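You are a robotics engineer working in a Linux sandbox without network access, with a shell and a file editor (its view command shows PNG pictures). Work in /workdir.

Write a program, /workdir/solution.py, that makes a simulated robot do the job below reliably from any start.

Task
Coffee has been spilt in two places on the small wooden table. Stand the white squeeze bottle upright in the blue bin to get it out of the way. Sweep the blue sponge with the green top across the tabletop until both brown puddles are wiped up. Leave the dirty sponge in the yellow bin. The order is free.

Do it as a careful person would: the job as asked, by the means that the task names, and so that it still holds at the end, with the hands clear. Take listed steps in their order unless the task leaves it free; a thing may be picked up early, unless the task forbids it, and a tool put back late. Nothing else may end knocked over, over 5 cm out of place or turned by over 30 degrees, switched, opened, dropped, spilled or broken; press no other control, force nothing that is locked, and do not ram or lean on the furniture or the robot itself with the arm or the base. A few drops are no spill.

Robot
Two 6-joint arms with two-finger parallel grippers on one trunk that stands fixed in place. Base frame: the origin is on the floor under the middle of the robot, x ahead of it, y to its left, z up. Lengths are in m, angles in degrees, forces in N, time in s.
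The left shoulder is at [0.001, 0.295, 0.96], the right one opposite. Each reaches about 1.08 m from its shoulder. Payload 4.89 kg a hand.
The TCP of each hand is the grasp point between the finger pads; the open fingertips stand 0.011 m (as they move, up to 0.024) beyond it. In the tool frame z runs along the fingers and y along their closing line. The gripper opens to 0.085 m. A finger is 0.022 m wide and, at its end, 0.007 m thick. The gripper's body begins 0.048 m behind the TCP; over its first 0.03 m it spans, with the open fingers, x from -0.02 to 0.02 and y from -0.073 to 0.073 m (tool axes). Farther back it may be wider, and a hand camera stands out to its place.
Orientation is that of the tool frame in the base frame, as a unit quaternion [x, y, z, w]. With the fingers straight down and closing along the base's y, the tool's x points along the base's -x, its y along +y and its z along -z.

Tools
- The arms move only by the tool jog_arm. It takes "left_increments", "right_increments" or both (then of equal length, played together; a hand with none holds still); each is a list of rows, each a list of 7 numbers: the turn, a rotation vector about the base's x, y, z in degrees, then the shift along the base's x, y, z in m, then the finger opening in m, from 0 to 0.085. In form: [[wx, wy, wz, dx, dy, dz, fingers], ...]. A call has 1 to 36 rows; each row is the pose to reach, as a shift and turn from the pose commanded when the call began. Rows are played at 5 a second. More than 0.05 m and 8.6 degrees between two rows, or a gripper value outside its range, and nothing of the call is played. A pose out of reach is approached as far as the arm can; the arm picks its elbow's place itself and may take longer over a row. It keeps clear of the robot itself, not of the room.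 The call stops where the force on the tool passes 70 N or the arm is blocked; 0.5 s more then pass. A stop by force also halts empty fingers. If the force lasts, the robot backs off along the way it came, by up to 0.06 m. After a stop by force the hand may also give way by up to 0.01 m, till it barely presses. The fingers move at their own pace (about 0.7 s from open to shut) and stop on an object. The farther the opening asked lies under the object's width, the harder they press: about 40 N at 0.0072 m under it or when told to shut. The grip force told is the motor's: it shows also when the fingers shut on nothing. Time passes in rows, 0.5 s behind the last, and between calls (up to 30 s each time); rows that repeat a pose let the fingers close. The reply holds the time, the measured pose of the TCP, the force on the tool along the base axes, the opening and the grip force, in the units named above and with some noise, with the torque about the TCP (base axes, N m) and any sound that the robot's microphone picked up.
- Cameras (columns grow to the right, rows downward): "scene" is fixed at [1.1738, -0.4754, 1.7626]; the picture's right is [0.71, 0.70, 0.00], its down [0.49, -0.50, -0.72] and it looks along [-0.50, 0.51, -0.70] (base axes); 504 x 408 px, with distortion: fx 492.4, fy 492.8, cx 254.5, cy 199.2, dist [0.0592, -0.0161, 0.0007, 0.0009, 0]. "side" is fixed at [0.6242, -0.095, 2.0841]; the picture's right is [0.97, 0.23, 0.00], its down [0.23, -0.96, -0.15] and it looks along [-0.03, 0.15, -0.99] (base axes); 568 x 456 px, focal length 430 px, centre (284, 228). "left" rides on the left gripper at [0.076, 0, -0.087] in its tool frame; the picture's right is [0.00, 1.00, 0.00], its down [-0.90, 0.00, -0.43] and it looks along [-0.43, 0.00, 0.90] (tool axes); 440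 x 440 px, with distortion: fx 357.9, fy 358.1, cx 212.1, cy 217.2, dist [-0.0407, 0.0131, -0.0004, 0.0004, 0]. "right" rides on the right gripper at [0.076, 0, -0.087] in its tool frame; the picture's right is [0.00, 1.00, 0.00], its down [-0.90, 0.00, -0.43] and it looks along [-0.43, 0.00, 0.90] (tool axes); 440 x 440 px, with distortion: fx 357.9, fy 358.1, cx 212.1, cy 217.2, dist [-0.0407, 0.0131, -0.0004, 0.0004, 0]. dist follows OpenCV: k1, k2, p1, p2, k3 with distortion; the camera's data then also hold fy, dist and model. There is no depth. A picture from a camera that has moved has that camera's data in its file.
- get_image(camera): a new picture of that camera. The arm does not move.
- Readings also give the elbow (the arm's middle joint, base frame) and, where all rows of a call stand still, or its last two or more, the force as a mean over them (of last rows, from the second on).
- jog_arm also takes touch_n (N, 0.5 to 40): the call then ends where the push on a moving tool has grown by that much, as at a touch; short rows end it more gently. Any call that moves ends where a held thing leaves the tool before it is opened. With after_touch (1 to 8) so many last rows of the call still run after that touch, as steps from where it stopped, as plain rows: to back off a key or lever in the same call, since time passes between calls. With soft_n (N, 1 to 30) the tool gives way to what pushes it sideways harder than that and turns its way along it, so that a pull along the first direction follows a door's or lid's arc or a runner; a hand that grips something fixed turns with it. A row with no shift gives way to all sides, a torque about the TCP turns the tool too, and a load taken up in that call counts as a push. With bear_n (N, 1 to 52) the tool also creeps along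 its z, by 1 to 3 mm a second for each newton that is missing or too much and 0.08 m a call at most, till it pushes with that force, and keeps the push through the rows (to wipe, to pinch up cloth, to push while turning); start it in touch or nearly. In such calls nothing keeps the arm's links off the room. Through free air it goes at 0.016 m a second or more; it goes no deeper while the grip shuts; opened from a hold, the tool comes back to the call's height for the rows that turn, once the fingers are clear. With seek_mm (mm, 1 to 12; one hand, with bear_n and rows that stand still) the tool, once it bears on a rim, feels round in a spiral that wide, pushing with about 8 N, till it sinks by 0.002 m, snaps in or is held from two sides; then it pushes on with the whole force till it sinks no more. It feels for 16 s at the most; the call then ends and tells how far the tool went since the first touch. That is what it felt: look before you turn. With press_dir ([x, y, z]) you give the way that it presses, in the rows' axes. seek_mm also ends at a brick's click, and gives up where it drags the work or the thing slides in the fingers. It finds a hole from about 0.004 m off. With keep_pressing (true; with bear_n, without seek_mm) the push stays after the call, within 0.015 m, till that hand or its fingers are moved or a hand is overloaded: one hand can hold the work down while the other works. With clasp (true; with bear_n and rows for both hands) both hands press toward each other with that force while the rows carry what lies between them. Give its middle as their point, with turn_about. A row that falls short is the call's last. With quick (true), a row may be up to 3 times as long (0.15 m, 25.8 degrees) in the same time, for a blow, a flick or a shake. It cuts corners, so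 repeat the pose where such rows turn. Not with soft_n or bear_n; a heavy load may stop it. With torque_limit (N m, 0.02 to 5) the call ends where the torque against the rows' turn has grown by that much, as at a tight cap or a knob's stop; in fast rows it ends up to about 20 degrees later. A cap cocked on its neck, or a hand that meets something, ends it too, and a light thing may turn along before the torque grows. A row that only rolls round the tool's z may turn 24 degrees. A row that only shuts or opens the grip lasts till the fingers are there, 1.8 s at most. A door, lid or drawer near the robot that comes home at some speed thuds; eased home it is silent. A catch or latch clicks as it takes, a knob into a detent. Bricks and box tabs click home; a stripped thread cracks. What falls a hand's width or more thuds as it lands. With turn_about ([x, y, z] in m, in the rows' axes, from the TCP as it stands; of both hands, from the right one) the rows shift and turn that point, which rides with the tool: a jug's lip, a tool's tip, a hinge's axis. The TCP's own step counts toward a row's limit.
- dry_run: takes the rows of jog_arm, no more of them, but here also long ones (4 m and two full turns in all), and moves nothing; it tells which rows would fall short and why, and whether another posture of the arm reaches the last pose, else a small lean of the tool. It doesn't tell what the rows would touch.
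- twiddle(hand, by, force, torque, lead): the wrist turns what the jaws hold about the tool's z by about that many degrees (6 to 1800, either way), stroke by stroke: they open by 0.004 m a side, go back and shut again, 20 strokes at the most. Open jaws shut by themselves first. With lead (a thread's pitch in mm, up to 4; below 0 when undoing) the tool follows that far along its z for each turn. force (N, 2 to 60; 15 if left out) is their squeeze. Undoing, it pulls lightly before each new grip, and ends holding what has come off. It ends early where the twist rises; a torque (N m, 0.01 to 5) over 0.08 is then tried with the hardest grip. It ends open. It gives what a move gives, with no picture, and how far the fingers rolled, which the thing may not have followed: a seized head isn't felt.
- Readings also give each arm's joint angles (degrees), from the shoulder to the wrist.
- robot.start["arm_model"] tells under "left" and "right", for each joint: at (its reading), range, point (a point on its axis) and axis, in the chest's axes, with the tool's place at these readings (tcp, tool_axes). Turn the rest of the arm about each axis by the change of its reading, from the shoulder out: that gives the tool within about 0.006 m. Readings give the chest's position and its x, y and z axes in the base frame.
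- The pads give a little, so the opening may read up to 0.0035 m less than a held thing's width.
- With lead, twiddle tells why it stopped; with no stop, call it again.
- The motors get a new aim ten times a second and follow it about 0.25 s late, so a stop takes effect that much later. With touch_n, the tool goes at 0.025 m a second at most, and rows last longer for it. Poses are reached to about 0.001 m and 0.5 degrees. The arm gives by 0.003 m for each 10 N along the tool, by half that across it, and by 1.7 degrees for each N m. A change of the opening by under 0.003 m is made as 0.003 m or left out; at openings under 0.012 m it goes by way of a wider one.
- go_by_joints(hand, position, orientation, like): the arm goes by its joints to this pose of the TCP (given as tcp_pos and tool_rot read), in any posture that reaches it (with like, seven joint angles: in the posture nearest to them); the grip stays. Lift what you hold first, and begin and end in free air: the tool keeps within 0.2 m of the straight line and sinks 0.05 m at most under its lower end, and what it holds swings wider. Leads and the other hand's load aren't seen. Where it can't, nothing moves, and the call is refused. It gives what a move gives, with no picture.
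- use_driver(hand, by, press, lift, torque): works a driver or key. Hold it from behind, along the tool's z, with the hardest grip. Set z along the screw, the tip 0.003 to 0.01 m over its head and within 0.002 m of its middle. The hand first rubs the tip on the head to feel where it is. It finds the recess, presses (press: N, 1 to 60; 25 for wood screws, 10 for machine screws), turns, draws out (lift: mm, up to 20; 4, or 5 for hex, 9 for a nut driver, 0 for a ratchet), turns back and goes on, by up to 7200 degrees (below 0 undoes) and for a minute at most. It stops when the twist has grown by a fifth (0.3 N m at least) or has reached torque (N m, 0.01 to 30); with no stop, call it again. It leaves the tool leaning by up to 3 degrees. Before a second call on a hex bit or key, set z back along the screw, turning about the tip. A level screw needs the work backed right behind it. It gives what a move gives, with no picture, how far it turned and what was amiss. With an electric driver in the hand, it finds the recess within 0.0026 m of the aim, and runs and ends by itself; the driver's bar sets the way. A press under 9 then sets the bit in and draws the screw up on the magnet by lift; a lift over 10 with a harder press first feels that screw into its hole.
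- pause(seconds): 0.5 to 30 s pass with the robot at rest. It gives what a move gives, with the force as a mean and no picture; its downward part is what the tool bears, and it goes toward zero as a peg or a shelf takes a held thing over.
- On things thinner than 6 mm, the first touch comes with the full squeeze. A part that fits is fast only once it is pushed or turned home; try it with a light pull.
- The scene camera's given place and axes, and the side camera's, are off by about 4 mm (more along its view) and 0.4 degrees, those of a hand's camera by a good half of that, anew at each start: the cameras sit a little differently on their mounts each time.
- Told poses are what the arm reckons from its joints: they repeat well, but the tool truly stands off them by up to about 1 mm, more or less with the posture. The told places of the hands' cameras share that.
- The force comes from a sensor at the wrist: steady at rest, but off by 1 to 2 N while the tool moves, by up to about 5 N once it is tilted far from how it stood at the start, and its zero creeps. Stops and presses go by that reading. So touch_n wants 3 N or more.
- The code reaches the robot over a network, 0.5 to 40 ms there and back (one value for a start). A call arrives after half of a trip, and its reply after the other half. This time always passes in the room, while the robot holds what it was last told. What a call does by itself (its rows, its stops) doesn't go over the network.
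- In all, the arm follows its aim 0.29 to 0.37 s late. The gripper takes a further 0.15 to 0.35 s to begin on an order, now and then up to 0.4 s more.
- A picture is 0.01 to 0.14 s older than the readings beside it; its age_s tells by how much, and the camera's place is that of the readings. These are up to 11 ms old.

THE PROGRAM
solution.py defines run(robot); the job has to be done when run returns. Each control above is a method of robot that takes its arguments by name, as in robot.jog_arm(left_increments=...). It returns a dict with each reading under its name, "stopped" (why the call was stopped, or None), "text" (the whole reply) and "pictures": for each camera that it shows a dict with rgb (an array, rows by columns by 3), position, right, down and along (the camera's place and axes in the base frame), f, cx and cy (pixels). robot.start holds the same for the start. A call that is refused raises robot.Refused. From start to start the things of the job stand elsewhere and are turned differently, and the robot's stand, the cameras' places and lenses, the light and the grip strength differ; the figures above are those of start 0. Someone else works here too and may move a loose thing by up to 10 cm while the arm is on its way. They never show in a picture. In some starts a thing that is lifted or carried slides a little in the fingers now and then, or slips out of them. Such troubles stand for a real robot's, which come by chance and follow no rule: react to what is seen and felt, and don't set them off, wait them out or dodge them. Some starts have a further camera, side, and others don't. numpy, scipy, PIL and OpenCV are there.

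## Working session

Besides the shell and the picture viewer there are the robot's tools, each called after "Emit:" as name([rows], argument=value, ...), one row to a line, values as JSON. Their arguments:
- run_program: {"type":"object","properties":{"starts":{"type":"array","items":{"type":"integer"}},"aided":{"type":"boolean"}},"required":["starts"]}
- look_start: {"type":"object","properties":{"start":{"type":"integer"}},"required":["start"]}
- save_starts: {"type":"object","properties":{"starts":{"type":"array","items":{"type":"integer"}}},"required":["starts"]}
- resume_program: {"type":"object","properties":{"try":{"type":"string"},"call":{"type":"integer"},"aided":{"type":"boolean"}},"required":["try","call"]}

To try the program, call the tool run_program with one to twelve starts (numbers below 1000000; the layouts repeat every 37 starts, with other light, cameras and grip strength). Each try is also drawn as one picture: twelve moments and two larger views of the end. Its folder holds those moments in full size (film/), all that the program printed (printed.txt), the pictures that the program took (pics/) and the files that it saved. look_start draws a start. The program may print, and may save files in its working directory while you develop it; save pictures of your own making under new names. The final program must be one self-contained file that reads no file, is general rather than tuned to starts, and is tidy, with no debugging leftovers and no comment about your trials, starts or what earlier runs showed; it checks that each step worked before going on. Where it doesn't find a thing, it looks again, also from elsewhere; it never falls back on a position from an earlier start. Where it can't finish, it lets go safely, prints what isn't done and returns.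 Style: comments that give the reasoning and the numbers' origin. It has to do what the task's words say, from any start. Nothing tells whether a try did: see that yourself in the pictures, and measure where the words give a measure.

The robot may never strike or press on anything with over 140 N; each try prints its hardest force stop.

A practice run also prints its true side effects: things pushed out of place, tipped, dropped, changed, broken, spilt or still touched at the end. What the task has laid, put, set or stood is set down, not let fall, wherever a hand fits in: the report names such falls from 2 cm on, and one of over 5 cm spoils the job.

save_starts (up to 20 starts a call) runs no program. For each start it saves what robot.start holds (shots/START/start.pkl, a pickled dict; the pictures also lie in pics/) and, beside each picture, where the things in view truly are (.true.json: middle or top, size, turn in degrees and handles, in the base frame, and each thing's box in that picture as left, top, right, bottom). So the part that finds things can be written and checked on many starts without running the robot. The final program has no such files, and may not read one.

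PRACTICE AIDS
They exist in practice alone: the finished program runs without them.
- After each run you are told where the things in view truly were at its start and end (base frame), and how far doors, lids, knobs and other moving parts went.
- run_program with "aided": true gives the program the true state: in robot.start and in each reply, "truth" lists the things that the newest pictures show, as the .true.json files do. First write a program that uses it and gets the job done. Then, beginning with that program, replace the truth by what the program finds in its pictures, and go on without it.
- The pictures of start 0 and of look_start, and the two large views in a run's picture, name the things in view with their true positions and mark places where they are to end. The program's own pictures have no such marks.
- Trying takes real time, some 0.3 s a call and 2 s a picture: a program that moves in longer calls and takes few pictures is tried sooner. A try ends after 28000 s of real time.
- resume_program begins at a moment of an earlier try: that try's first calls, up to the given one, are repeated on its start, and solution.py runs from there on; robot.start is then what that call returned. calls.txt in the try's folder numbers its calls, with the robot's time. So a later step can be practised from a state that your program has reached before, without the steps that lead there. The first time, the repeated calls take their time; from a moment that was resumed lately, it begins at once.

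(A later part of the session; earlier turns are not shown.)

```bash
cd /workdir/dev && cat e_hand.py
```

```text
# ----------------------------------------------------------------------------------------- hand

MAST = balls(np.outer(np.arange(0.8, 1.7, 0.05), UP) - [0.08, 0, 0], 0.04)    # between the arms
BULK = np.array([[0, 0, -0.05, 0.085], [0.08, 0, -0.098, 0.03], [0, 0, -0.15, 0.05]])  # the hand
FREE = 0.015                       # the gap kept in fast moves, which cut corners a little
TIGHT = 0.004                      # the gap kept in slow ones: twice the error of a close look
CARRY = 0.03                       # from this low, a thing that slips just settles on the table
STANDOFF = 0.12                    # from here the hand's camera has all of a thing in view


class Hand:
    """One arm with its gripper and camera.  While one hand works, the other one is parked."""

    def __init__(self, world, name):
        start = world.robot.start
        self.world, self.name, self.arm = world, name, Arm(start, name)
        self.pose = np.array([0, 0, 0, 180.0, 0, 0])
        self.read(start)
        self.set_state(OPEN)
        picture, axes = start["pictures"][name], tool_axes(self.pose)
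        self.eye = (picture["position"] - self.pose[:3]) @ axes
        self.eye_axes = np.array([picture[k] for k in ("right", "down", "along")]) @ axes
        self.field = 0.92 * picture["cx"] / picture["f"]       # tangent of half the view angle
        self.parking = np.array([0.36, 0.47 * self.arm.side, 1.28, 180, 0, 0])
        self.column = balls(self.arm.base - np.outer([0, 0.06, 0.12, 0.18], UP), 0.075)
        self.parked_bulk = self.bulk(self.parking)
        self.dice = np.random.default_rng(0)

    def read(self, reply):
        self.reading = {key[len(self.name) + 1:]: value for key, value in reply.items()
                        if key.startswith(self.name + "_")}
        axes = Rotation.from_quat(self.reading["tool_rot"]).as_matrix()
        self.pose = pose_of(self.reading["tcp_pos"], axes, self.pose)

    def set_state(self, opening, load=None, grip=None):
        self.opening, self.load, self.grip = opening, load, grip
        self.body = grip.body(load) if load else hand_balls(opening)

    # -- the solid model

    def bulk(self, pose):
        """The whole arm in a few large balls."""
        _, links, radii = self.arm.solve(pose[None])
        return np.concatenate([balls(links[0], radii), self.column,
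                               balls(carried(BULK, pose[None])[0], BULK[:, 3])])

    def shadow(self):
        """Balls that cover arm, hand and load in a picture, with room for a camera's error."""
        arm = np.delete(self.bulk(self.pose), np.s_[-len(BULK):], 0)
        hand = balls(carried(self.body, self.pose[None])[0], self.body[:, 3])
        return np.concatenate([arm + [0, 0, 0, 0.015], hand + [0, 0, 0, 0.006]])

    def gaps(self, poses, body=None, skip=()):
        """Per pose, the least gap from arm, hand or load to anything else; -1 if out of reach."""
        body = self.body if body is None else body
        joints, links, radii = self.arm.solve(poses)
        gaps = np.where(self.arm.within(joints), 0.05, -1.0)
        live = np.flatnonzero(gaps > 0)
        # The robot itself: forearm and hand against the mast, the arm's own foot and the other
        # arm, and the hand against its own upper arm.  Its own guard would bend the path.
        hand = carried(BULK, poses[live])
        outer = np.concatenate([links[live, UPPER_ARM_BALLS:], hand], 1)
        outer_radii = np.concatenate([radii[UPPER_ARM_BALLS:], BULK[:, 3]])
        fixed = np.concatenate([MAST, self.column, self.other.parked_bulk])
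        for a, a_radii, b, b_radii in (
                (outer, outer_radii, fixed[None, :, :3], fixed[:, 3]),
                (hand, BULK[:, 3], links[live, :UPPER_ARM_BALLS], radii[:UPPER_ARM_BALLS])):
            squares = ((a ** 2).sum(2)[:, :, None] + (b ** 2).sum(2)[:, None]
                       - 2 * a @ b.transpose(0, 2, 1))
            apart = np.sqrt(np.abs(squares)) - a_radii[:, None] - b_radii
            gaps[live] = np.minimum(gaps[live], apart.min((1, 2), initial=1) - 0.01)
        points = np.concatenate([carried(body, poses[live]), links[live]], 1)
        radii = np.concatenate([body[:, 3], radii])
        for name, thing in self.world.things.items():
            if name not in skip:
                near = (thing.distance(points[:, ::5]) - radii[::5]).min(1, initial=1) < 0.08
                gap = (thing.distance(points[near]) - radii).min(1, initial=1)
                gaps[live[near]] = np.minimum(gaps[live[near]], gap)
        return gaps

    def leg_gaps(self, starts, ends, body=None, skip=(), steps=16):
        """The least gap along each of several short, straight legs."""
        gaps = np.minimum(self.gaps(starts, body, skip), self.gaps(ends, body, skip))
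        live = gaps > 0
        between = np.linspace(starts[live], ends[live], steps + 1, axis=1)[:, 1:-1]
        inner = self.gaps(between.reshape(-1, 6), body, skip).reshape(-1, steps - 1)
        gaps[live] = np.minimum(gaps[live], inner.min(1))
        return gaps

    # -- moving

    def jog(self, poses, **options):
        """Play the poses as rows; returns why the robot stopped early, if it did."""
        turns = Rotation.from_matrix(tool_axes(poses) @ tool_axes(self.pose).T)
        rows = np.column_stack([turns.as_rotvec(degrees=True), poses[:, :3] - self.pose[:3],
                                np.full(len(poses), self.opening)])
        try:
            reply = self.world.robot.jog_arm(**{self.name + "_increments": rows.tolist()}, **options)
        except self.world.robot.Refused as refusal:
            raise Trouble(f"a move was refused: {refusal}") from refusal
        # Of the many ways to write the angles read back, take that of the nearest row.
        axes = Rotation.from_quat(reply[self.name + "_tool_rot"]).as_matrix()
        self.pose = poses[np.abs(tool_axes(poses) - axes).sum((1, 2)).argmin()]
        self.read(reply)
        if reply["stopped"] and "left the tool" in reply["stopped"]:
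            name = self.load
            self.set_state(self.opening)
            raise Trouble(f"the {name} slipped out of the {self.name} hand")
        return reply["stopped"]

    def follow(self, path, step=0.03):
        """Move along straight legs.  A repeated row at each corner keeps the arm from cutting it."""
        legs = [sample([a, b], step, 7) for a, b in zip([self.pose, *path], path)]
        poses = np.concatenate([np.vstack([leg, leg[-1]]) for leg in legs])
        while len(poses):
            # A call takes 36 rows, and its rotation vectors must stay under half a turn.
            turned = np.abs(np.diff(poses[:36, 3:], axis=0)).sum(1).cumsum()
            count = 1 + np.count_nonzero(turned < 160)
            stopped, poses = self.jog(poses[:count]), poses[count:]
            if stopped:
                raise Trouble(f"the {self.name} arm was stopped: {stopped}")
        if effort(self.pose, path[-1]) > 0.012:
            raise Trouble(f"the {self.name} arm fell short of its goal")

    def feel_to(self, goal, force=3.5):
        """Creep toward a pose and tell whether something was touched on the way."""
        poses = sample([self.pose, goal], max(0.003, effort(self.pose, goal) / 30), 2)
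        return bool(self.jog(poses, touch_n=force))

    def set_fingers(self, opening):
        self.opening = opening
        self.jog(np.tile(self.pose, (5, 1)))           # the fingers need up to 1.4 s

    def bearing(self):
        """The upward force on the tool, averaged at rest."""
        self.read(self.world.robot.pause(seconds=0.5))
        return self.reading.get("mean force", self.reading["ft_force"])[2]

    def route(self, goal, low=False):
        """Straight legs to the goal, by a lazily checked road map over random poses.

        A low route keeps the goal's height and lean and stays over the table.
        """
        ends = np.array([self.pose, goal])
        vias = ends[0] + self.dice.random((400, 1)) * (goal - ends[0])
        vias += self.dice.normal(size=(400, 6)) * self.dice.random((400, 1)) * [.2, .2, 0, 50, 0, 0]
        if low:
            vias[:, [2, 4, 5]] = goal[[2, 4, 5]]
            vias = vias[self.world.things["table"].room(vias[:, :3]) > 0.04]
        else:
            vias[:, 2] += self.dice.random(400) * 0.25
            vias[:, 4:] *= self.dice.random((400, 1)) ** 0.5           # upright, a wrist turns freely
            exits = [shifted(end, length * way) for end in ends for length in (0.05, 0.12, 0.2)
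                     for way in (UP, -tool_axes(end)[:, 2])]
            vias = np.vstack([exits, vias])
        nodes = np.vstack([ends, vias[self.gaps(vias) > FREE][:70]])
        end_gaps = self.gaps(ends)

        def passable(a, b):
            poses = sample([a, b], 0.012, 3)
            # An end may lie in a tight spot; the gap then has to widen away from it.
            need = np.minimum(FREE, (end_gaps - 0.003 + 0.1 * effort(poses[:, None], ends)).min(1))
            return (self.gaps(poses) > np.maximum(need, -0.5)).all()

        costs = effort(nodes[:, None], nodes) + 0.03   # the 0.03 pays for each corner
        passed = set()
        for _ in range(250):
            lengths, after = dijkstra(costs, indices=1, return_predecessors=True)
            if np.isinf(lengths[0]):
                break
            chain = [0]
            while chain[-1] != 1:
                chain.append(after[chain[-1]])
            for a, b in zip(chain[:-1], chain[1:]):
                if (a, b) not in passed and not passable(nodes[a], nodes[b]):
                    costs[a, b] = costs[b, a] = np.inf
                    break
                passed.add((a, b))
            else:
                return nodes[chain[1:]]
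        return None

    def go(self, goal, low=False):
        """Travel to a pose, if `low` then close to the table where there is such a way."""
        if goal is not self.parking:
            self.other.park()
        for tries_low in [True] * 2 * low + [False] * 3:
            path = self.route(goal, tries_low)
            if path is not None:
                return self.follow(path)
        raise Trouble(f"the {self.name} arm has no free way to its goal")

    def park(self):
        if effort(self.pose, self.parking) > 0.02:
            self.go(self.parking)

    def back_off(self):
        """Leave a thing by the way with most room: back along the fingers, up, or in between."""
        ways = unit(np.outer([1, 1, 0], -tool_axes(self.pose)[:, 2]) + np.outer([0, 1, 1], UP))
        goals = shifted(self.pose, np.concatenate([ways * length for length in (0.11, 0.06, 0.03)]))
        gaps = self.leg_gaps(self.pose + 0.1 * (goals - self.pose), goals)
        best = (gaps + 0.1 * effort(self.pose, goals)).argmax()
        if gaps[best] > -1:
            self.follow([goals[best]], 0.012)

    # -- looking

    def look_at(self, targets, name=None):
        """Look at points from the free pose that shows most of them, steeply and from near by."""
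        targets = targets[::len(targets) // 60 + 1]
        options = grid(np.arange(0, 360, 20), [-25, 0, 25, 45, 60], [0.27, 0.34, 0.42],
                       [-0.35, 0, 0.35], [-0.42, -0.2])        # last two: the place in the picture
        poses = np.column_stack([np.zeros((len(options), 3)), options[:, :2], 0 * options[:, 0]])
        axes = tool_axes(poses)
        sight = (axes @ (unit(balls(options[:, 3:], 1.0)) @ self.eye_axes)[..., None])[..., 0]
        poses[:, :3] = targets.mean(0) - options[:, 2:3] * sight - axes @ self.eye
        free = self.gaps(poses) > 0.025
        if not free.any():
            raise Trouble(f"the {self.name} hand finds no place to look from")
        poses, axes, sight = self.arm.unwound(poses[free]), axes[free], sight[free]
        rays = targets - (poses[:, :3] + axes @ self.eye)[:, None]
        inner = rays @ axes @ self.eye_axes.T
        spots = inner[..., :2] / np.maximum(inner[..., 2:], 0.01)
        shown = (np.abs(spots) < self.field).all(-1)
        own = (self.body[:, :3] - self.eye) @ self.eye_axes.T
        own = own[own[:, 2] > 0.06]                    # the fingers and the load
        shown &= cKDTree(own[:, :2] / own[:, 2:]).query(spots)[0] > 0.08
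        between = targets - rays * np.arange(0.04, 0.7, 0.04)[:, None, None, None]
        for other, thing in self.world.things.items():
            if other not in ("table", name):
                shown &= thing.distance(between).min(0) > 0.004
        merit = (shown.mean(1) - 0.3 * sight[:, 2] - 0.4 * options[free, 2]
                 - 0.1 * effort(self.pose, poses))
        self.go(poses[merit.argmax()])
        self.world.look(self)

    # -- handling

    def approaches(self, name, grip):
        """Free ways to grip a thing: the standoffs, the grasp poses and how tight each way is."""
        thing = self.world.things[name]
        headings = np.arange(0, 360, 10.0) if name == "bottle" else thing.yaw + np.array([0, 180])
        grasps = self.arm.unwound(grip.poses(thing.foot(), headings))
        backward = -tool_axes(grasps)[..., 2]
        standoffs = np.concatenate([shifted(grasps, STANDOFF * unit(backward + steep * UP))
                                    for steep in (0, 1, 5)])
        grasps = np.tile(grasps, (3, 1))
        body = hand_balls(OPEN)
        gaps = self.leg_gaps(standoffs, grasps, body, skip=[name])
        free = ((gaps > TIGHT) & (self.gaps(grasps, body) > TIGHT)
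                & self.arm.reaches(shifted(grasps, CARRY * UP)))
        straight = np.repeat([0, 0.03, 0.06], len(headings))
        return standoffs[free], grasps[free], (straight + 30 * np.maximum(FREE - gaps, 0))[free]

    def pick(self, name, grip, toward=None):
        """Grip a thing and lift it a little; `toward` is the pose that it is to be taken to."""
        for looks in range(5):
            if name not in self.world.things:
                raise Trouble(f"the {name} is no longer where it was")
            standoffs, grasps, costs = self.approaches(name, grip)
            if not len(costs):
                raise Trouble(f"the {self.name} hand cannot get at the {name}")
            costs = costs + effort(self.pose, standoffs) * (1 if looks else 0.1)
            best = (costs + (0 if toward is None else effort(grasps, toward))).argmin()
            # Go on only if a look from here has just confirmed the place: it may have been moved.
            if looks and effort(self.pose, standoffs[best]) < 0.012:
                break
            self.go(standoffs[best])
            self.world.look(self)
        else:
            raise Trouble(f"the {name} does not keep still")
        standoff, grasp = standoffs[best], grasps[best]
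        self.follow([standoff, (standoff + grasp) / 2], 0.02)
        if self.feel_to(grasp):
            raise Trouble(f"the fingers met something on their way to the {name}")
        self.set_fingers(grip.opening)
        if not self.squeezes():
            raise Trouble(f"the fingers shut without the {name}")
        del self.world.things[name]
        self.set_state(grip.opening, name, grip.settled(name))
        self.follow([self.carry_pose(grasp)], 0.01)

    def carry_pose(self, pose):
        return np.array([*pose[:2], TABLE_Z + self.grip.height + CARRY, *pose[3:]])

    def squeezes(self):
        """Fingers that reach the opening asked for with nothing between them feel no force."""
        return self.reading["grip_force"] > 2

    def set_down(self, goal, opening=OPEN):
        """Lower the load toward a pose until it rests on something, and let go."""
        if not self.feel_to(shifted(goal, -0.006 * UP)):
            raise Trouble(f"the {self.load} found nothing to rest on")
        self.let_go(opening)

    def let_go(self, opening=OPEN):
        """Open the fingers; the load is taken to be below them until a look says otherwise."""
        if self.load:
            kind = KINDS[self.load]
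            x, y, _ = carried(self.grip.load(self.load), self.pose[None])[0].mean(0)
            self.world.things[self.load] = kind([x, y, kind.rest_height(0), self.pose[3], 0])
        self.set_state(opening)
        self.set_fingers(opening)
```

```bash
cd /workdir/dev && cat f_job.py; cat z_log.py; cat build.sh
```

```text
# --------------------------------------------------------------------------------------- bottle

# The bottle is taken by its body, where the pads have a long line of contact, and as low as the
# bin's rim allows, so that it may slide a little without being lost.  10 mm under its width
# gives the full squeeze.  With the camera on top, the hand sees where it is going.
BOTTLE_GRIPS = [Grip(lean, height, 0, 0.058)
                for lean in (55, 68, -55, -68) for height in (0.112, 0.122, 0.132)]
HOP = BLUE_SIZE[2] + CARRY + 0.005     # clears the rim even if the bottle has slid by all of CARRY


def bottle_places(hand, grip):
    """Hand poses that stand the bottle in the blue bin, and how tight or off-centre each is."""
    options = grid(np.arange(-0.032, 0.033, 0.008), [-0.008, 0, 0.008], [BIN_WALL],
                   np.arange(0, 360, 10))
    feet = hand.world.things["blue"].world(options[:, :3])
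    poses, body = hand.arm.unwound(grip.poses(feet, options[:, 3])), hand_balls(OPEN)
    gaps = hand.gaps(poses, body, skip=["bottle"])
    free = (gaps > TIGHT) & (hand.gaps(shifted(poses, HOP * UP), body, skip=["bottle"]) > FREE)
    costs = 40 * np.maximum(0.012 - gaps, 0) + np.abs(options[:, :2]) @ [3, 15]
    return poses[free], costs[free]


def plan_bottle(world):
    """The hand, grip and place that suit best; without a place if that hand cannot fetch it."""
    plans = []
    for rank, grip in enumerate(BOTTLE_GRIPS):
        for hand in world.hands:
            places, place_costs = bottle_places(hand, grip)
            if not len(places):
                continue
            _, grasps, grasp_costs = hand.approaches("bottle", grip)
            costs = place_costs + (effort(grasps[:, None], places)
                                   + grasp_costs[:, None]).min(0, initial=10) + 0.1 * rank
            plans.append((costs.min(), hand, grip, places[costs.argmin()] if len(grasps) else None))
        if plans and min(plan[0] for plan in plans) < 0.6 + 0.1 * rank:
            break
    if not plans:
        raise Trouble("no hand can reach into the blue bin")
    return min(plans, key=lambda plan: plan[0])[1:]


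def plan_hop(hand):
    """A pose low beside the blue bin, from which to lift the bottle over, and its place inside."""
    places, costs = bottle_places(hand, hand.grip)
    for place in places[np.argsort(costs + 0.5 * effort(hand.pose, places))[:8]]:
        options = grid(np.arange(0.1, 0.25, 0.02), np.arange(0, 360, 20))
        ready = shifted(hand.carry_pose(place), options[:, :1] * level(options[:, 1]))
        high = shifted(ready, (HOP - CARRY) * UP)
        above = np.tile(shifted(place, HOP * UP), (len(ready), 1))
        free = np.minimum(hand.leg_gaps(ready, high, steps=6), hand.leg_gaps(high, above, steps=6))
        costs = (2 * options[:, 0] + effort(hand.pose, ready)
                 + (hand.world.things["table"].room(ready[:, :3]) < 0.05))
        if (free > FREE).any():
            return ready[np.where(free > FREE, costs, np.inf).argmin()], place
    raise Trouble("the bottle cannot be lifted into the blue bin")


def stand_bottle(world):
    find(world, "blue", "bottle")
    hand, grip, place = plan_bottle(world)
    hand.look_at(world.things["blue"].corners(), "blue")
    find(world, "blue", "bottle")
    hand, grip, place = plan_bottle(world)
    if place is None:
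        pass_on(world, "bottle", BOTTLE_GRIPS, hand, grip)
    hand.pick("bottle", grip, place)
    laden = hand.bearing()
    ready, place = plan_hop(hand)
    for _ in range(3):
        hand.go(ready, low=True)
        known = world.things["blue"].at
        world.look(hand)
        need(world, "blue")
        ready, place = plan_hop(hand)
        if np.linalg.norm(world.things["blue"].at - known) < 0.006:
            break
    # The bottle weighs 2.5 N; if half of that is gone, it has slid down onto the table.
    if hand.bearing() - laden > 1.25:
        raise Trouble("the bottle has slid down in the fingers")
    hand.follow([ready, shifted(ready, (HOP - CARRY) * UP), shifted(place, HOP * UP),
                 shifted(place, CARRY * UP)])
    hand.set_down(place)
    hand.back_off()
    world.look(hand)


def bottle_stands(world):
    bottle, blue = world.things.get("bottle"), world.things.get("blue")
    return bool(bottle and blue and abs(bottle.pitch) < 10 and blue.room(bottle.at) > 0.02)


# --------------------------------------------------------------------------------------- sponge

# The sponge is taken across its width, near its tail, by a hand that leans along it: that reaches
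# farthest, and lets the sponge go deep into the yellow bin while the wide knuckles stay outside.
# Squeezed to 34 mm it holds with 6 to 7 N; the shut fingertips then stay 8 mm above its sole.
WIPE_GRIP = Grip(45, 0.033, 0.026, 0.034)
SPONGE_GRIPS = [WIPE_GRIP] + [Grip(lean, 0.035, back, 0.034)
                              for lean in (25, 0, -25) for back in (0, 0.02, -0.02)]
SPONGE_FREE = 0.068                # the opening at which it is released
SWATH = 0.018                      # half a lane; the sponge clears 0.031, so most spots get two
NOSE = 0.043                       # it wipes this far ahead of its middle
PUDDLE_REACH = 0.085               # a puddle is up to 0.13 long


def take_sponge(hand, toward=None):
    if hand.load:
        return
    world = hand.world
    if not hand.other.load:
        find(world, "sponge")
    if hand.other.load or not len(hand.approaches("sponge", WIPE_GRIP)[0]):
        pass_on(world, "sponge", SPONGE_GRIPS, hand, WIPE_GRIP)
    hand.pick("sponge", WIPE_GRIP, toward)


def patches(mask, least):
    """The connected patches of a map that have at least so many cells, the largest first."""
    labels, count = ndimage.label(mask)
    sizes = np.bincount(labels.ravel(), minlength=count + 1)[1:]
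    return [labels == k + 1 for k in np.argsort(-sizes) if sizes[k] >= least]


def nearest_hand(world, point):
    """The hand that is to look at a point: the one that holds something, else the nearer."""
    return min(world.hands, key=lambda h: (not h.load, np.linalg.norm(h.arm.base - point)))


def find_puddles(world):
    """The zones of the table top round both puddles; hidden parts are looked at if need be."""
    for _ in range(5):
        puddles = patches(world.coffee, 100)[:2]       # a ninth of a puddle
        unseen = patches(np.isinf(world.seen_from) & world.uncovered(), 100)
        if len(puddles) == 2 or not unseen:
            break
        nearest_hand(world, world.cells[unseen[0]].mean(0)).look_at(world.cells[unseen[0]])
    return [np.linalg.norm(world.cells - world.cells[puddle].mean(0), axis=-1) < PUDDLE_REACH
            for puddle in puddles]


def inspect(world, zone):
    """The coffee in a zone, after looking closely at all of it that no close look has shown."""
    for _ in range(3):
        unseen = zone & (world.seen_from > CLOSE) & world.uncovered()
        if unseen.sum() < 0.03 * zone.sum():
            break
        nearest_hand(world, world.cells[zone].mean(0)).look_at(world.cells[unseen])
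    # A speck of under 4 cells (25 mm2) is no more than grain.
    return sum(patches(zone & world.coffee & world.uncovered(), 4), np.zeros_like(zone)) > 0


def plan_strokes(hand, dirt):
    """Forward strokes (first and last pose) that cover the points, and the share they cover."""
    grip = WIPE_GRIP.settled("sponge")
    centre = dirt.mean(0)
    reach = np.linalg.norm(dirt - centre, axis=1).max()
    headings, lanes = np.arange(0, 360, 15), np.arange(-reach - SWATH, reach + SWATH, 0.008)
    steps = np.arange(-reach - 0.06, reach + 0.02, 0.006)
    heading, lane, step = grid(headings, lanes, steps).T
    feet = centre + level(heading + 90) * lane[:, None] + level(heading) * step[:, None]
    poses = hand.arm.unwound(grip.poses(feet, heading))
    free = hand.gaps(poses, grip.body("sponge"), skip=["table", "sponge"]) > TIGHT
    free &= hand.arm.reaches(shifted(poses, CARRY * UP))
    candidates = []
    for (heading, lane), line, ok in zip(grid(headings, lanes), poses.reshape(-1, len(steps), 6),
                                         free.reshape(-1, len(steps))):
        along, across = level(np.array([heading, heading + 90])) @ (dirt - centre).T
        for run in map(np.flatnonzero, patches(ok, 6)):
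            # It sweeps only what its nose reaches and its middle was behind at the start.
            covers = ((np.abs(across - lane) < SWATH) & (along > steps[run[0]] - 0.01)
                      & (along < steps[run[-1]] + NOSE))
            candidates.append((covers, along, steps[run], line[run]))
    strokes, left, last = [], np.ones(len(dirt), bool), hand.pose
    while candidates:
        covers, along, marks, line = max(candidates, key=lambda c: (c[0] & left).sum() / (
            1 + abs(c[3][0, 3] - last[3]) / (90 if strokes else 400)))
        along = along[covers & left]
        if not len(along):
            break
        # Begin with the nose just short of the coffee and end with the middle past it.
        first = np.clip(np.searchsorted(marks, along.min() - 0.055), 0, len(marks) - 6)
        last = line[np.clip(np.searchsorted(marks, along.max() + 0.01), first + 5, len(marks) - 1)]
        strokes.append((line[first], last))
        left &= ~covers
    return strokes, 1 - left.mean()


def sweep(hand, first, last):
    hand.go(hand.carry_pose(first), low=True)
    # 10 mm under the height of the first touch, the fingertips are still 5 mm off the table.
    if not hand.feel_to(shifted(first, -0.01 * UP)) or hand.pose[2] > first[2] + 0.015:
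        raise Trouble("the sponge does not meet the table where it should")
    # The sponge gives 1.4 mm for each N: 2 mm more make the touch 3 to 4 N.
    down = (hand.pose[2] - 0.002 - first[2]) * UP
    hand.follow([shifted(first, down), shifted(last, down), hand.carry_pose(last)], 0.012)
    if not hand.squeezes():
        hand.set_state(hand.opening)
        raise Trouble("the sponge was lost while wiping")


def wipe(world, zone):
    """Sweep a puddle, look, and sweep what is left, until nothing is."""
    for _ in range(5):
        dirt = inspect(world, zone)
        if not dirt.any():
            return
        # Two cells more all round make up for the error of the look.
        points = world.cells[ndimage.binary_dilation(dirt, iterations=2) & world.uncovered()]
        need(world, "yellow")
        plans = []
        for hand in sorted(world.hands, key=lambda h: (
                not h.load, np.linalg.norm(h.arm.base - world.things["yellow"].at))):
            plans.append((*plan_strokes(hand, points), hand))
            if plans[-1][1] > 0.9:
                break
        strokes, _, hand = max(plans, key=lambda plan: plan[1])
        if not strokes:
            raise Trouble("no hand can sweep the rest of a puddle")
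        if not hand.load:
            take_sponge(hand, strokes[0][0])
            strokes = plan_strokes(hand, points)[0]
        world.seen_from[zone] = np.inf                 # what was seen here no longer holds
        for stroke in strokes:
            sweep(hand, *stroke)
    if inspect(world, zone).any():
        raise Trouble("some coffee stays on the table")


def plan_discard(hand):
    """The pose that lays the sponge lowest in the yellow bin, the way in, and what drop is left."""
    yellow, grip = hand.world.things["yellow"], WIPE_GRIP.settled("sponge")
    load, fingers = grip.load("sponge"), hand_balls(SPONGE_FREE)
    outward = azimuth_of(yellow.at - hand.arm.base)
    across = np.arange(-0.032, 0.033, 0.008)
    poses = grid(across, across, [BIN_WALL + SPONGE_SIZE[2] / 2], outward + np.arange(-90, 91, 10),
                 grip.lean + np.arange(-20, 11, 5), np.arange(-20, 21, 10))
    poses[:, :3] = yellow.world(poses[:, :3]) - tool_axes(poses) @ load[:, :3].mean(0)
    poses = poses[hand.arm.reaches(poses)]
    corners = carried(load[np.unique((load[:, :3] @ grid(*[[-1, 0, 1]] * 3).T).argmax(0))], poses)
    inside = yellow.room(corners).min(1) > TIGHT
    poses, corners = hand.arm.unwound(poses[inside]), corners[inside]
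    points = carried(fingers, poses)
    tight, roomy = (np.maximum(yellow.lift_for(points, fingers[:, 3], margin),
                               yellow.lift_for(corners, 0, 0)) for margin in (TIGHT, 2 * TIGHT))
    # Take the wider margin where it costs little; up to 1 cm the sponge just flops.
    drops = np.where(roomy < np.maximum(tight + 0.005, 0.015), roomy, tight + 1e-4)
    costs = (np.maximum(drops, 0.01) + 0.1 * roomy + 0.004 * effort(hand.pose, poses)
             + 1e-4 * np.abs(poses[:, 4:] - [grip.lean, 0]).sum(1))
    poses = shifted(poses, drops[:, None] * UP)
    order = np.argsort(costs)
    order = order[hand.arm.reaches(poses[order])]
    body = np.concatenate([fingers, load])
    for batch in np.array_split(order[:1500], 30):
        goals = poses[batch]
        rise = (yellow.lift_for(carried(load, goals), 0, 0.1) - 0.1 + 1.5 * FREE)[:, None]
        # At the end of its reach the arm cannot rise straight, only while drawing back.
        for slope in (0, 0.3, 0.6, 1):
            entries = shifted(goals, rise * (UP - slope * level(outward)))
            near = goals + 0.1 * (entries - goals)
            free = ((hand.leg_gaps(near, entries, body, ["sponge"]) > 0.6 * TIGHT)
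                    & (hand.gaps(entries, body, ["sponge"]) > FREE))
            if free.any():
                return goals[free.argmax()], entries[free.argmax()], drops[batch][free.argmax()]
    return None, None, np.inf


def discard_sponge(world):
    find(world, "yellow")
    hands = sorted(world.hands, key=lambda h: (
        not h.load, np.linalg.norm(h.arm.base - world.things["yellow"].at)))
    # A drop of over 4 cm is too near to letting it fall.
    hand = next((hand for hand in hands if plan_discard(hand)[2] < 0.04), None)
    if hand is None:
        raise Trouble("no hand can lay the sponge in the yellow bin")
    take_sponge(hand)
    for looks in range(4):
        goal, entry, drop = plan_discard(hand)
        if goal is None:
            raise Trouble("the yellow bin is out of reach now")
        if looks and effort(hand.pose, entry) < 0.03:
            break
        hand.go(entry)
        world.look(hand)
        need(world, "yellow")
    hand.go(entry)
    hand.feel_to(goal)
    if effort(hand.pose, goal) + drop > 0.045:
        hand.follow([entry], 0.01)
        raise Trouble("the hand was held up on its way into the yellow bin")
    hand.let_go(SPONGE_FREE)
    hand.follow([entry], 0.008)
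    world.look(hand)
    hand.let_go()


def sponge_discarded(world):
    sponge, yellow = world.things.get("sponge"), world.things.get("yellow")
    return bool(sponge and yellow and yellow.room(sponge.at) > 0.01)


# ------------------------------------------------------------------------------------------ job

def need(world, name):
    if name not in world.things:
        raise Trouble(f"lost sight of the {name} thing")


def find(world, *names):
    """Make sure that things are known, by looking over the table part by part if they are not."""
    quarters = world.things["table"].world(grid([-0.26, 0, 0.26], [-0.14, 0.14], [0]))
    for spot in quarters:
        if all(name in world.things for name in names):
            return
        nearest_hand(world, spot).look_at(spot + grid([-0.1, 0, 0.1], [-0.1, 0, 0.1], [0]))
    for name in names:
        need(world, name)


def put_aside(hand, taker=None, grip=None):
    """Set the load down on a free, dry spot near by, where the taker's grip can get at it."""
    world, name = hand.world, hand.load
    spots = world.cells[::12, ::12].reshape(-1, 3)
    spots = spots[world.things["table"].room(spots) > 0.07]
    if world.coffee.any():
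        spots = spots[cKDTree(world.cells[world.coffee]).query(spots)[0] > 0.07]
    index, headings = grid(np.arange(len(spots)), np.arange(0, 360, 15)).T
    feet = spots[index.astype(int)]
    goals = hand.arm.unwound(hand.grip.poses(feet, headings))
    order = np.argsort(effort(hand.pose, goals))
    for batch in np.array_split(order, 20):
        free = hand.gaps(goals[batch], hand.grip._replace(opening=OPEN).body(name), ["table"]) > FREE
        free &= hand.gaps(shifted(goals[batch], 3 * CARRY * UP)) > FREE
        if taker:
            # With 10 degrees to spare either way: the thing will not lie exactly as it was set.
            free &= np.any([np.all([taker.gaps(shifted(grasps, -back * tool_axes(grasps)[..., 2]),
                                               hand_balls(OPEN), ["table"]) > 0.03
                                    for spare in (-10, 0, 10) for back in (0, STANDOFF)
                                    for grasps in [grip.poses(feet[batch],
                                                              headings[batch] + turn + spare)]], 0)
                            for turn in (0, 180)], 0)
        if free.any():
            goal = goals[batch][free.argmax()]
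            hand.go(hand.carry_pose(goal), low=True)
            hand.set_down(goal)
            hand.back_off()
            return world.look(hand)
    raise Trouble(f"there is no free spot for the {name}")


def pass_on(world, name, grips, taker, grip):
    """Have either hand move a thing to where the taker's grip can get at it."""
    giver = taker.other
    if not giver.load:
        ways = [(costs.min() + 0.05 * rank, hand, spare) for rank, spare in enumerate(grips)
                for hand in world.hands for costs in hand.approaches(name, spare)[2:] if len(costs)]
        if not ways:
            raise Trouble(f"no hand can get at the {name}")
        _, giver, spare = min(ways, key=lambda way: way[0])
        giver.pick(name, spare)
    put_aside(giver, taker, grip)


def recover(world, keep=None):
    """After a mishap: put down what is held, unless it is to be kept, get clear and look again."""
    for hand in world.hands:
        if hand.load and not hand.squeezes():
            hand.set_state(hand.opening)
        if hand.load and hand.load != keep:
            put_aside(hand)
        elif not hand.load and effort(hand.pose, hand.parking) > 0.02:
            hand.let_go()
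            hand.back_off()
            world.look(hand)


def persist(world, step, done, keep=None):
    """Try a step until its result is seen, five times at most."""
    for _ in range(5):
        try:
            step()
            if done():
                return True
        except Trouble as trouble:
            print("Trouble:", trouble)
            try:
                recover(world, keep)
            except Trouble as more:
                print("Trouble:", more)
    return False


def run(robot):
    world = World(robot)
    for hand in world.hands:
        hand.park()
    stands = persist(world, lambda: stand_bottle(world), lambda: bottle_stands(world))
    zones = find_puddles(world)
    yellow = world.things["yellow"]
    nearest_hand(world, yellow.at).look_at(yellow.corners(), "yellow")
    for zone in zones:
        inspect(world, zone)
    wiped = [persist(world, lambda: wipe(world, zone), lambda: True, "sponge") for zone in zones]
    left = persist(world, lambda: discard_sponge(world), lambda: sponge_discarded(world), "sponge")
    for hand in world.hands:
        hand.park()
    world.look()
    print(stands, wiped, left, bottle_stands(world), sponge_discarded(world))


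# ---- dev only
import sys, time, builtins, pickle
LOG=open('log.txt','w'); NOW={'t':0,'n':0}
def log(*a): print(f"{NOW['t']:6.1f} #{NOW['n']}",*a,file=LOG,flush=True)
def fmt(x):
    if isinstance(x,np.ndarray): return str(x.round(3).tolist()) if x.size<=6 else f'<{x.shape}>'
    if isinstance(x,Hand): return x.name
    if isinstance(x,(World,)): return ''
    if isinstance(x,Grip): return f'G{tuple(round(float(v),3) for v in x)}'
    if isinstance(x,(list,tuple)): return '['+' '.join(map(fmt,x[:4]))+']'
    if isinstance(x,float): return f'{x:.3f}'
    return str(x)
def spy(name,obj=None,before=False):
    f=getattr(obj,name) if obj else globals()[name]
    def g(*a,**k):
        if before: log('>',name,*map(fmt,a))
        t=time.process_time(); r=f(*a,**k)
        if not before: log(name,*map(fmt,a),'->',fmt(r),f'({time.process_time()-t:.1f})')
        return r
    setattr(obj,name,g) if obj else globals().__setitem__(name,g)
for n in ('go','pick','set_down','let_go','back_off','look_at'): spy(n,Hand,True)
for n in ('feel_to','bearing'): spy(n,Hand)
for n in ('plan_bottle','plan_hop','plan_discard'): spy(n)
for n in ('sweep','put_aside','recover','pass_on'): spy(n,None,True)
_take=World.take_in; LAST={}
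def take_in(w,p):
    t=time.process_time(); _take(w,p); now={k:fmt(t.place) for k,t in w.things.items()}
    log('LOOK',list(p),{k:now.get(k) for k in {*now,*LAST} if now.get(k)!=LAST.get(k)},'coffee',w.coffee.sum() if hasattr(w,'coffee') else None,f'({time.process_time()-t:.1f})'); LAST.clear(); LAST.update(now)
World.take_in=take_in
_print=print
def print(*a,**k):
    _print(*a,**k)
    if 'file' not in k: log('PRINT',*a)
class Spy:
    def __init__(s,r): s.r=r; s.start=r.start; s.Refused=r.Refused; s.tr={}
    def __getattr__(s,n):
        def f(**k):
            r=getattr(s.r,n)(**k); NOW['n']+=1; NOW['t']=r.get('t',NOW['t'])
            if r.get('stopped') and 'as much as was asked' not in r['stopped']: log('STOP',r['stopped'])
            for line in r['text'].split('\n'):
                if 'sound' in line or 'heard' in line: log('SOUND',line)
            for t in r.get('truth') or []:
                c=np.array(t['centre'])
                if n=='get_image' and np.abs(s.tr.get(t['name'],0)-c).max()>.002: s.tr[t['name']]=c; log('   TRUE',t['name'],t['centre'],t.get('yaw'),t.get('tilt'))
            return r
        return f
_run=run
def run(robot): _run(Spy(robot))
cd /workdir/dev && cat a_head.py b_geom.py c_view.py d_world.py e_hand.py f_job.py $1 > ../solution.py
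```

```bash
cd /workdir/dev && cat mock.py; cat t_8.py; cat ends.py; ls /workdir; ls /workdir/runs 2>/dev/null | tail -5; nproc
```

```text
"""offline: kinematic robot + truth instead of pictures (after the start)."""
import sys,time,traceback; sys.path.insert(0,'/workdir/dev')
src=''.join(open('/workdir/dev/'+f).read() for f in('a_head.py','b_geom.py','c_view.py','d_world.py','e_hand.py','f_job.py'))
open('/tmp/sol_mock.py','w').write(src); exec(compile(src,'/tmp/sol_mock.py','exec'))
from truth import *
class Mock:
    class Refused(Exception): pass
    def __init__(s,i): s.start=start(i); s.r={k:v for k,v in s.start.items() if k.startswith(HANDS)}; s.t=0; s.calls=0; s.looks=0; s.low=1
    def jog_arm(s,touch_n=None,**k):
        (key,rows),=k.items(); h=key.split('_')[0]; rows=np.array(rows); s.calls+=1; s.t+=len(rows)*.2+.5
        assert len(rows)<=36
        p=np.array(s.r[h+'_tcp_pos']); R=Rotation.from_quat(s.r[h+'_tool_rot']); hand=s.w.hands[HANDS.index(h)]
        Rs=Rotation.from_rotvec(np.vstack([[0,0,0],rows[:,:3]]),degrees=True)
        assert np.degrees((Rs[1:]*Rs[:-1].inv()).magnitude()).max()<8.6 and np.linalg.norm(np.diff(np.vstack([[0,0,0],rows[:,3:6]]),axis=0),axis=1).max()<.05
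        stop=None; r=rows[-1].copy()
        if touch_n and hand.load and hand.load_feel: r[5]+=hand.load_feel; stop='touch'
        s.r[h+'_tcp_pos']=p+r[3:6]; s.r[h+'_tool_rot']=(Rotation.from_rotvec(r[:3],degrees=True)*R).as_quat()
        s.r[h+'_grip_force']=6 if r[6]<.06 else 0
        return dict(s.r,stopped=stop)
    def pause(s,seconds): return dict(s.r,stopped=None)
def look(w,*hands):
    w.robot.looks+=1
    for h in hands:
        axes=tool_axes(h.pose); eye=h.pose[:3]+axes@h.eye; inner=(w.cells-eye)@axes@h.eye_axes.T
        m=(np.abs(inner[...,:2]/inner[...,2:])<.6).all(-1)&(inner[...,2]>0); d=np.linalg.norm(inner,axis=-1)
        w.seen_from[m]=np.minimum(w.seen_from[m],d[m])
World.look=look
_sweep=sweep
def sweep(hand,a,b):
    _sweep(hand,a,b); w=hand.world; f=level(a[3]); d=w.cells-a[:3]-hand.grip.back*f; u=d@f; v=d@level(a[3]+90)
    w.coffee[(abs(v)<.029)&(u>-.04)&(u<(b-a)[:3]@f+.045)]=False; w.robot.log.append(f's{a[3]:.0f}')
_feel=Hand.feel_to
def feel(h,g,**k):
    h.load_feel=.006 if sys._getframe(1).f_code.co_name in('sweep','set_down') else 0; return _feel(h,g,**k)
Hand.feel_to=feel
def spy(name,fmt,obj=None):
    f=getattr(obj,name) if obj else globals()[name]
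    def g(*a,**k):
        t=time.time(); r=f(*a,**k); t=time.time()-t; TM[name]=max(TM.get(name,0),round(t,1)); x=fmt(a,r)
        if x: ROB.log.append(x)
        return r
    setattr(obj,name,g) if obj else globals().__setitem__(name,g)
TM={}
spy('plan_discard',lambda a,r:f'[drop {a[0].name[0]} {r[2]*1000:.0f}]')
spy('pick',lambda a,r:f'pick:{a[0].name[0]}:{a[1][:2]}:{a[2].lean}/{a[2].height}/h{a[0].pose[3]:.0f}',Hand)
spy('plan_strokes',lambda a,r:None if r[1]==1 else f'cov{r[1]:.2f}')
spy('plan_hop',lambda a,r:None); spy('plan_bottle',lambda a,r:None); spy('put_aside',lambda a,r:'aside')
spy('route',lambda a,r:(None if r is not None else 'NOROUTE'+('low' if a[2] else '')),Hand); spy('look_at',lambda a,r:'L'+a[0].name[0],Hand)
spy('set_down',lambda a,r:f'down:h{a[0].pose[3]:.0f}',Hand)
_init=World.__init__
def init(w,r):
    _init(w,r); r.w=w
    if JIT:
        rng=np.random.default_rng(JIT*100+r.i); name=rng.choice(['bottle','sponge','blue','yellow'])
        for _ in range(200):
            p=w.things[name].place.copy(); p[:3]+=rng.uniform(.04,.1)*level(rng.uniform(0,360)); p[3]+=rng.uniform(-20,20); t=KINDS[name](p)
            pts=np.concatenate([np.linspace(a,b,8) for a in t.corners()[::3] for b in t.corners()[::3]])
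            if w.things['table'].room(t.at)>.05 and all(o.distance(pts).min()>.01 and (not isinstance(o,Bin) or o.room(pts).max()<0) for n,o in w.things.items() if n not in('table',name)) and (not isinstance(t,Bin) or t.distance(w.cells[w.coffee]+[0,0,.002]).min()>.01):
                w.things[name]=t; r.log.append('moved:'+name); break
World.__init__=init
JIT=int(sys.argv[1])
for i in (map(int,sys.argv[2:]) if len(sys.argv)>2 else range(37)):
    ROB=Mock(i); ROB.i=i; ROB.log=[]; t=time.time(); print(i,end=': ')
    try: run(ROB)
    except Exception: traceback.print_exc(limit=-3,file=sys.stdout)
    print(f'   {ROB.t:.0f}s {ROB.calls}c {ROB.looks}l cpu{time.time()-t:.0f}',' '.join(ROB.log),flush=True)
print(TM)
import sys,time; sys.path.insert(0,'/workdir/dev')
exec(''.join(open('/workdir/dev/'+f).read() for f in('a_head.py','b_geom.py','c_view.py','d_world.py','e_hand.py','f_job.py')))
from truth import *
T=truth(8); B=BlueBin(T['blue']); arm=Arm(start(8),'right'); body=WIPE_GRIP.settled('sponge').body('sponge'); bo=Bottle([.757,-.239,.904,0,0])
def chk(n,a,b):
    P=sample([np.array(a,float),np.array(b,float)]); d=B.distance(carried(body,P))-body[:,3]; i,j=np.unravel_index(d.argmin(),d.shape)
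    _,l,r=arm.solve(P); print(n,'hand',d.min().round(4),'at',i,len(P),body[j].round(3),'arm',(B.distance(l)-r).min().round(3),'bottle',(bo.distance(l)-r).min().round(3))
o=[45,45,0]
chk('to1',[.458,-.131,.97,78,45,0],[.687,-.065,.971]+o)
chk('s1',[.687,-.065,.938]+o,[.768,.016,.938]+o)
chk('s2',[.673,-.034,.938]+o,[.753,.047,.938]+o)
chk('to3',[.753,.047,.971]+o,[.752,-.045,.971]+o)
chk('d3',[.752,-.045,.971]+o,[.752,-.045,.938]+o)
chk('s3',[.752,-.045,.938]+o,[.786,-.011,.938]+o)
chk('to4',[.786,-.011,.971]+o,[.701,.006,.971]+o)
import sys,glob,re; sys.path.insert(0,'/workdir/dev')
from vis0 import *
ims=[]
runs=[d for p in sys.argv[1:] for d in sorted(glob.glob(f'/workdir/runs/{p}_start*'),key=lambda d:int(d.split('start')[1]))]
for d in runs:
    f=sorted(glob.glob(d+'/pics/*_scene.png'))[-1]; im=cv2.imread(f); im=cv2.resize(im,(480,388),interpolation=cv2.INTER_AREA)
    cv2.putText(im,d.split('/')[-1],(5,20),0,.6,(0,0,255),2); ims.append(im)
tile(ims,4,'/workdir/dev/v.png')
dev
pics
runs
shots
solution.py
start0
011_start5
011_start6
011_start7
011_start8
011_start9
2
```

Emit:
run_program(starts=[14,15,16,17,18,19,20,21,22,23,24,25], aided=true)

```text
start 14: the program ran to its end; ended at 188 s after 89 calls; force stops 0; side effects: none; picture: runs/012_start14/film.png
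truly, at the start (base frame, m): squeeze bottle middle [0.647, 0.135, 1.0], turned -160.0 degrees; parts bin middle [0.723, -0.162, 0.955], turned -171.0 degrees; sponge middle [0.551, -0.005, 0.916]; reject cell bin middle [1.006, 0.086, 0.945], turned 71.0 degrees
truly, at the end (base frame, m): squeeze bottle middle [0.727, -0.159, 1.004], turned -159.0 degrees; parts bin middle [0.723, -0.162, 0.955], turned -171.0 degrees; sponge middle [1.001, 0.096, 0.92]; reject cell bin middle [1.006, 0.086, 0.945], turned 71.0 degrees
True [True, True] True True True

start 15: the program ran to its end; ended at 202 s after 93 calls; force stops 0; side effects: none; picture: runs/012_start15/film.png
truly, at the start (base frame, m): squeeze bottle middle [0.572, 0.128, 1.0], turned -97.0 degrees; parts bin middle [0.855, -0.148, 0.955], turned -49.0 degrees; sponge middle [0.684, -0.05, 0.916]; reject cell bin middle [0.973, 0.038, 0.945], turned -131.0 degrees
truly, at the end (base frame, m): squeeze bottle middle [0.856, -0.148, 1.004], turned -118.0 degrees; parts bin middle [0.855, -0.148, 0.955], turned -49.0 degrees; sponge middle [0.967, 0.046, 0.92]; reject cell bin middle [0.973, 0.038, 0.945], turned -131.0 degrees
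True [True, True] True True True

start 16: the program ran to its end; ended at 205 s after 98 calls; force stops 0; side effects: none; picture: runs/012_start16/film.png
truly, at the start (base frame, m): squeeze bottle middle [0.506, -0.076, 1.0], turned 138.0 degrees; parts bin middle [0.698, -0.228, 0.955], turned -64.0 degrees; sponge middle [0.56, 0.11, 0.916]; reject cell bin middle [1.045, 0.188, 0.945], turned -19.0 degrees
truly, at the end (base frame, m): squeeze bottle middle [0.701, -0.227, 1.004], turned 138.0 degrees; parts bin middle [0.698, -0.228, 0.955], turned -64.0 degrees; sponge middle [1.037, 0.206, 0.92]; reject cell bin middle [1.045, 0.188, 0.945], turned -19.0 degrees
True [True, True] True True True

start 17: the program ran to its end; ended at 221 s after 109 calls; force stops 0; side effects: none; picture: runs/012_start17/film.png
truly, at the start (base frame, m): squeeze bottle middle [0.68, -0.001, 1.0], turned -49.0 degrees; parts bin middle [0.839, -0.165, 0.955], turned 11.0 degrees; sponge middle [0.617, -0.272, 0.916]; reject cell bin middle [1.06, 0.131, 0.945], turned 61.0 degrees
truly, at the end (base frame, m): squeeze bottle middle [0.841, -0.165, 1.004], turned -47.0 degrees; parts bin middle [0.839, -0.165, 0.955], turned 11.0 degrees; sponge middle [1.062, 0.157, 0.92]; reject cell bin middle [1.06, 0.131, 0.945], turned 61.0 degrees
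True [True, True] True True True

start 18: the program ran to its end; ended at 294 s after 129 calls; force stops 0; side effects: none; picture: runs/012_start18/film.png
truly, at the start (base frame, m): squeeze bottle middle [0.591, 0.002, 1.0], turned 24.0 degrees; parts bin middle [0.729, -0.09, 0.955], turned 140.0 degrees; sponge middle [0.679, -0.321, 0.916]; reject cell bin middle [0.949, -0.014, 0.945], turned -150.0 degrees
truly, at the end (base frame, m): squeeze bottle middle [0.728, -0.09, 1.004], turned 25.0 degrees; parts bin middle [0.729, -0.09, 0.955], turned 140.0 degrees; sponge middle [0.932, -0.021, 0.92]; reject cell bin middle [0.949, -0.014, 0.945], turned -150.0 degrees
True [True, True] True True True

start 19: the program ran to its end; ended at 223 s after 103 calls; force stops 0; side effects: none; picture: runs/012_start19/film.png
truly, at the start (base frame, m): squeeze bottle middle [0.57, 0.106, 1.0], turned 26.0 degrees; parts bin middle [0.839, -0.149, 0.955], turned 78.0 degrees; sponge middle [0.588, -0.146, 0.916]; reject cell bin middle [0.979, 0.091, 0.945], turned -40.0 degrees
truly, at the end (base frame, m): squeeze bottle middle [0.839, -0.149, 1.004], turned 16.0 degrees; parts bin middle [0.839, -0.149, 0.955], turned 78.0 degrees; sponge middle [0.969, 0.091, 0.92]; reject cell bin middle [0.979, 0.091, 0.945], turned -40.0 degrees
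True [True, True] True True True

start 20: the program ran to its end; ended at 200 s after 99 calls; force stops 0; side effects: none; picture: runs/012_start20/film.png
truly, at the start (base frame, m): squeeze bottle middle [0.525, -0.087, 1.0], turned -65.0 degrees; parts bin middle [0.78, -0.189, 0.955], turned -113.0 degrees; sponge middle [0.622, -0.022, 0.916]; reject cell bin middle [1.034, 0.092, 0.945], turned -67.0 degrees
truly, at the end (base frame, m): squeeze bottle middle [0.779, -0.189, 1.004], turned -64.0 degrees; parts bin middle [0.78, -0.189, 0.955], turned -113.0 degrees; sponge middle [1.029, 0.072, 0.92]; reject cell bin middle [1.034, 0.092, 0.945], turned -67.0 degrees
True [True, True] True True True

start 21: the program ran to its end; ended at 265 s after 120 calls; force stops 0; side effects: none; picture: runs/012_start21/film.png
truly, at the start (base frame, m): squeeze bottle middle [0.48, 0.057, 1.0], turned -25.0 degrees; parts bin middle [0.858, -0.059, 0.955], turned -43.0 degrees; sponge middle [0.751, -0.157, 0.916]; reject cell bin middle [1.022, 0.009, 0.945], turned -47.0 degrees
truly, at the end (base frame, m): squeeze bottle middle [0.86, -0.058, 1.004], turned -24.0 degrees; parts bin middle [0.858, -0.059, 0.955], turned -43.0 degrees; sponge middle [1.029, 0.02, 0.92]; reject cell bin middle [1.022, 0.009, 0.945], turned -47.0 degrees
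True [True, True] True True True

start 22: the program ran to its end; ended at 246 s after 113 calls; force stops 0; side effects: none; picture: runs/012_start22/film.png
truly, at the start (base frame, m): squeeze bottle middle [0.658, 0.169, 1.0], turned -24.0 degrees; parts bin middle [0.766, -0.097, 0.955], turned -154.0 degrees; sponge middle [0.506, -0.053, 0.916]; reject cell bin middle [1.042, 0.144, 0.945], turned -51.0 degrees
truly, at the end (base frame, m): squeeze bottle middle [0.763, -0.098, 1.004], turned -25.0 degrees; parts bin middle [0.766, -0.097, 0.955], turned -154.0 degrees; sponge middle [1.032, 0.139, 0.92]; reject cell bin middle [1.042, 0.144, 0.945], turned -51.0 degrees
True [True, True] True True True

start 23: the program ran to its end; ended at 199 s after 91 calls; force stops 0; side effects: none; picture: runs/012_start23/film.png
truly, at the start (base frame, m): squeeze bottle middle [0.605, 0.158, 1.0], turned -38.0 degrees; parts bin middle [0.748, -0.14, 0.955], turned -37.0 degrees; sponge middle [0.607, -0.226, 0.916]; reject cell bin middle [1.047, 0.216, 0.945], turned 76.0 degrees
truly, at the end (base frame, m): squeeze bottle middle [0.747, -0.14, 1.004], turned -37.0 degrees; parts bin middle [0.748, -0.14, 0.955], turned -37.0 degrees; sponge middle [1.032, 0.227, 0.92]; reject cell bin middle [1.047, 0.216, 0.945], turned 76.0 degrees
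True [True, True] True True True

start 24: the program ran to its end; ended at 197 s after 92 calls; force stops 0; side effects: none; picture: runs/012_start24/film.png
truly, at the start (base frame, m): squeeze bottle middle [0.44, 0.037, 1.0], turned 178.0 degrees; parts bin middle [0.873, -0.068, 0.955], turned 149.0 degrees; sponge middle [0.528, -0.072, 0.916]; reject cell bin middle [1.082, 0.187, 0.945], turned 25.0 degrees
truly, at the end (base frame, m): squeeze bottle middle [0.874, -0.068, 1.004], turned 167.0 degrees; parts bin middle [0.873, -0.068, 0.955], turned 149.0 degrees; sponge middle [1.077, 0.181, 0.92]; reject cell bin middle [1.082, 0.187, 0.945], turned 25.0 degrees
True [True, True] True True True

start 25: the program ran to its end; ended at 214 s after 101 calls; force stops 0; side effects: none; picture: runs/012_start25/film.png
truly, at the start (base frame, m): squeeze bottle middle [0.916, 0.078, 1.0], turned 1.0 degrees; parts bin middle [0.533, 0.277, 0.955], turned 91.0 degrees; sponge middle [0.651, 0.119, 0.916]; reject cell bin middle [0.532, -0.285, 0.945], turned 96.0 degrees
truly, at the end (base frame, m): squeeze bottle middle [0.535, 0.277, 1.004], turned 2.0 degrees; parts bin middle [0.533, 0.277, 0.955], turned 91.0 degrees; sponge middle [0.518, -0.279, 0.92]; reject cell bin middle [0.534, -0.283, 0.945], turned 96.0 degrees
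True [True, True] True True True
```

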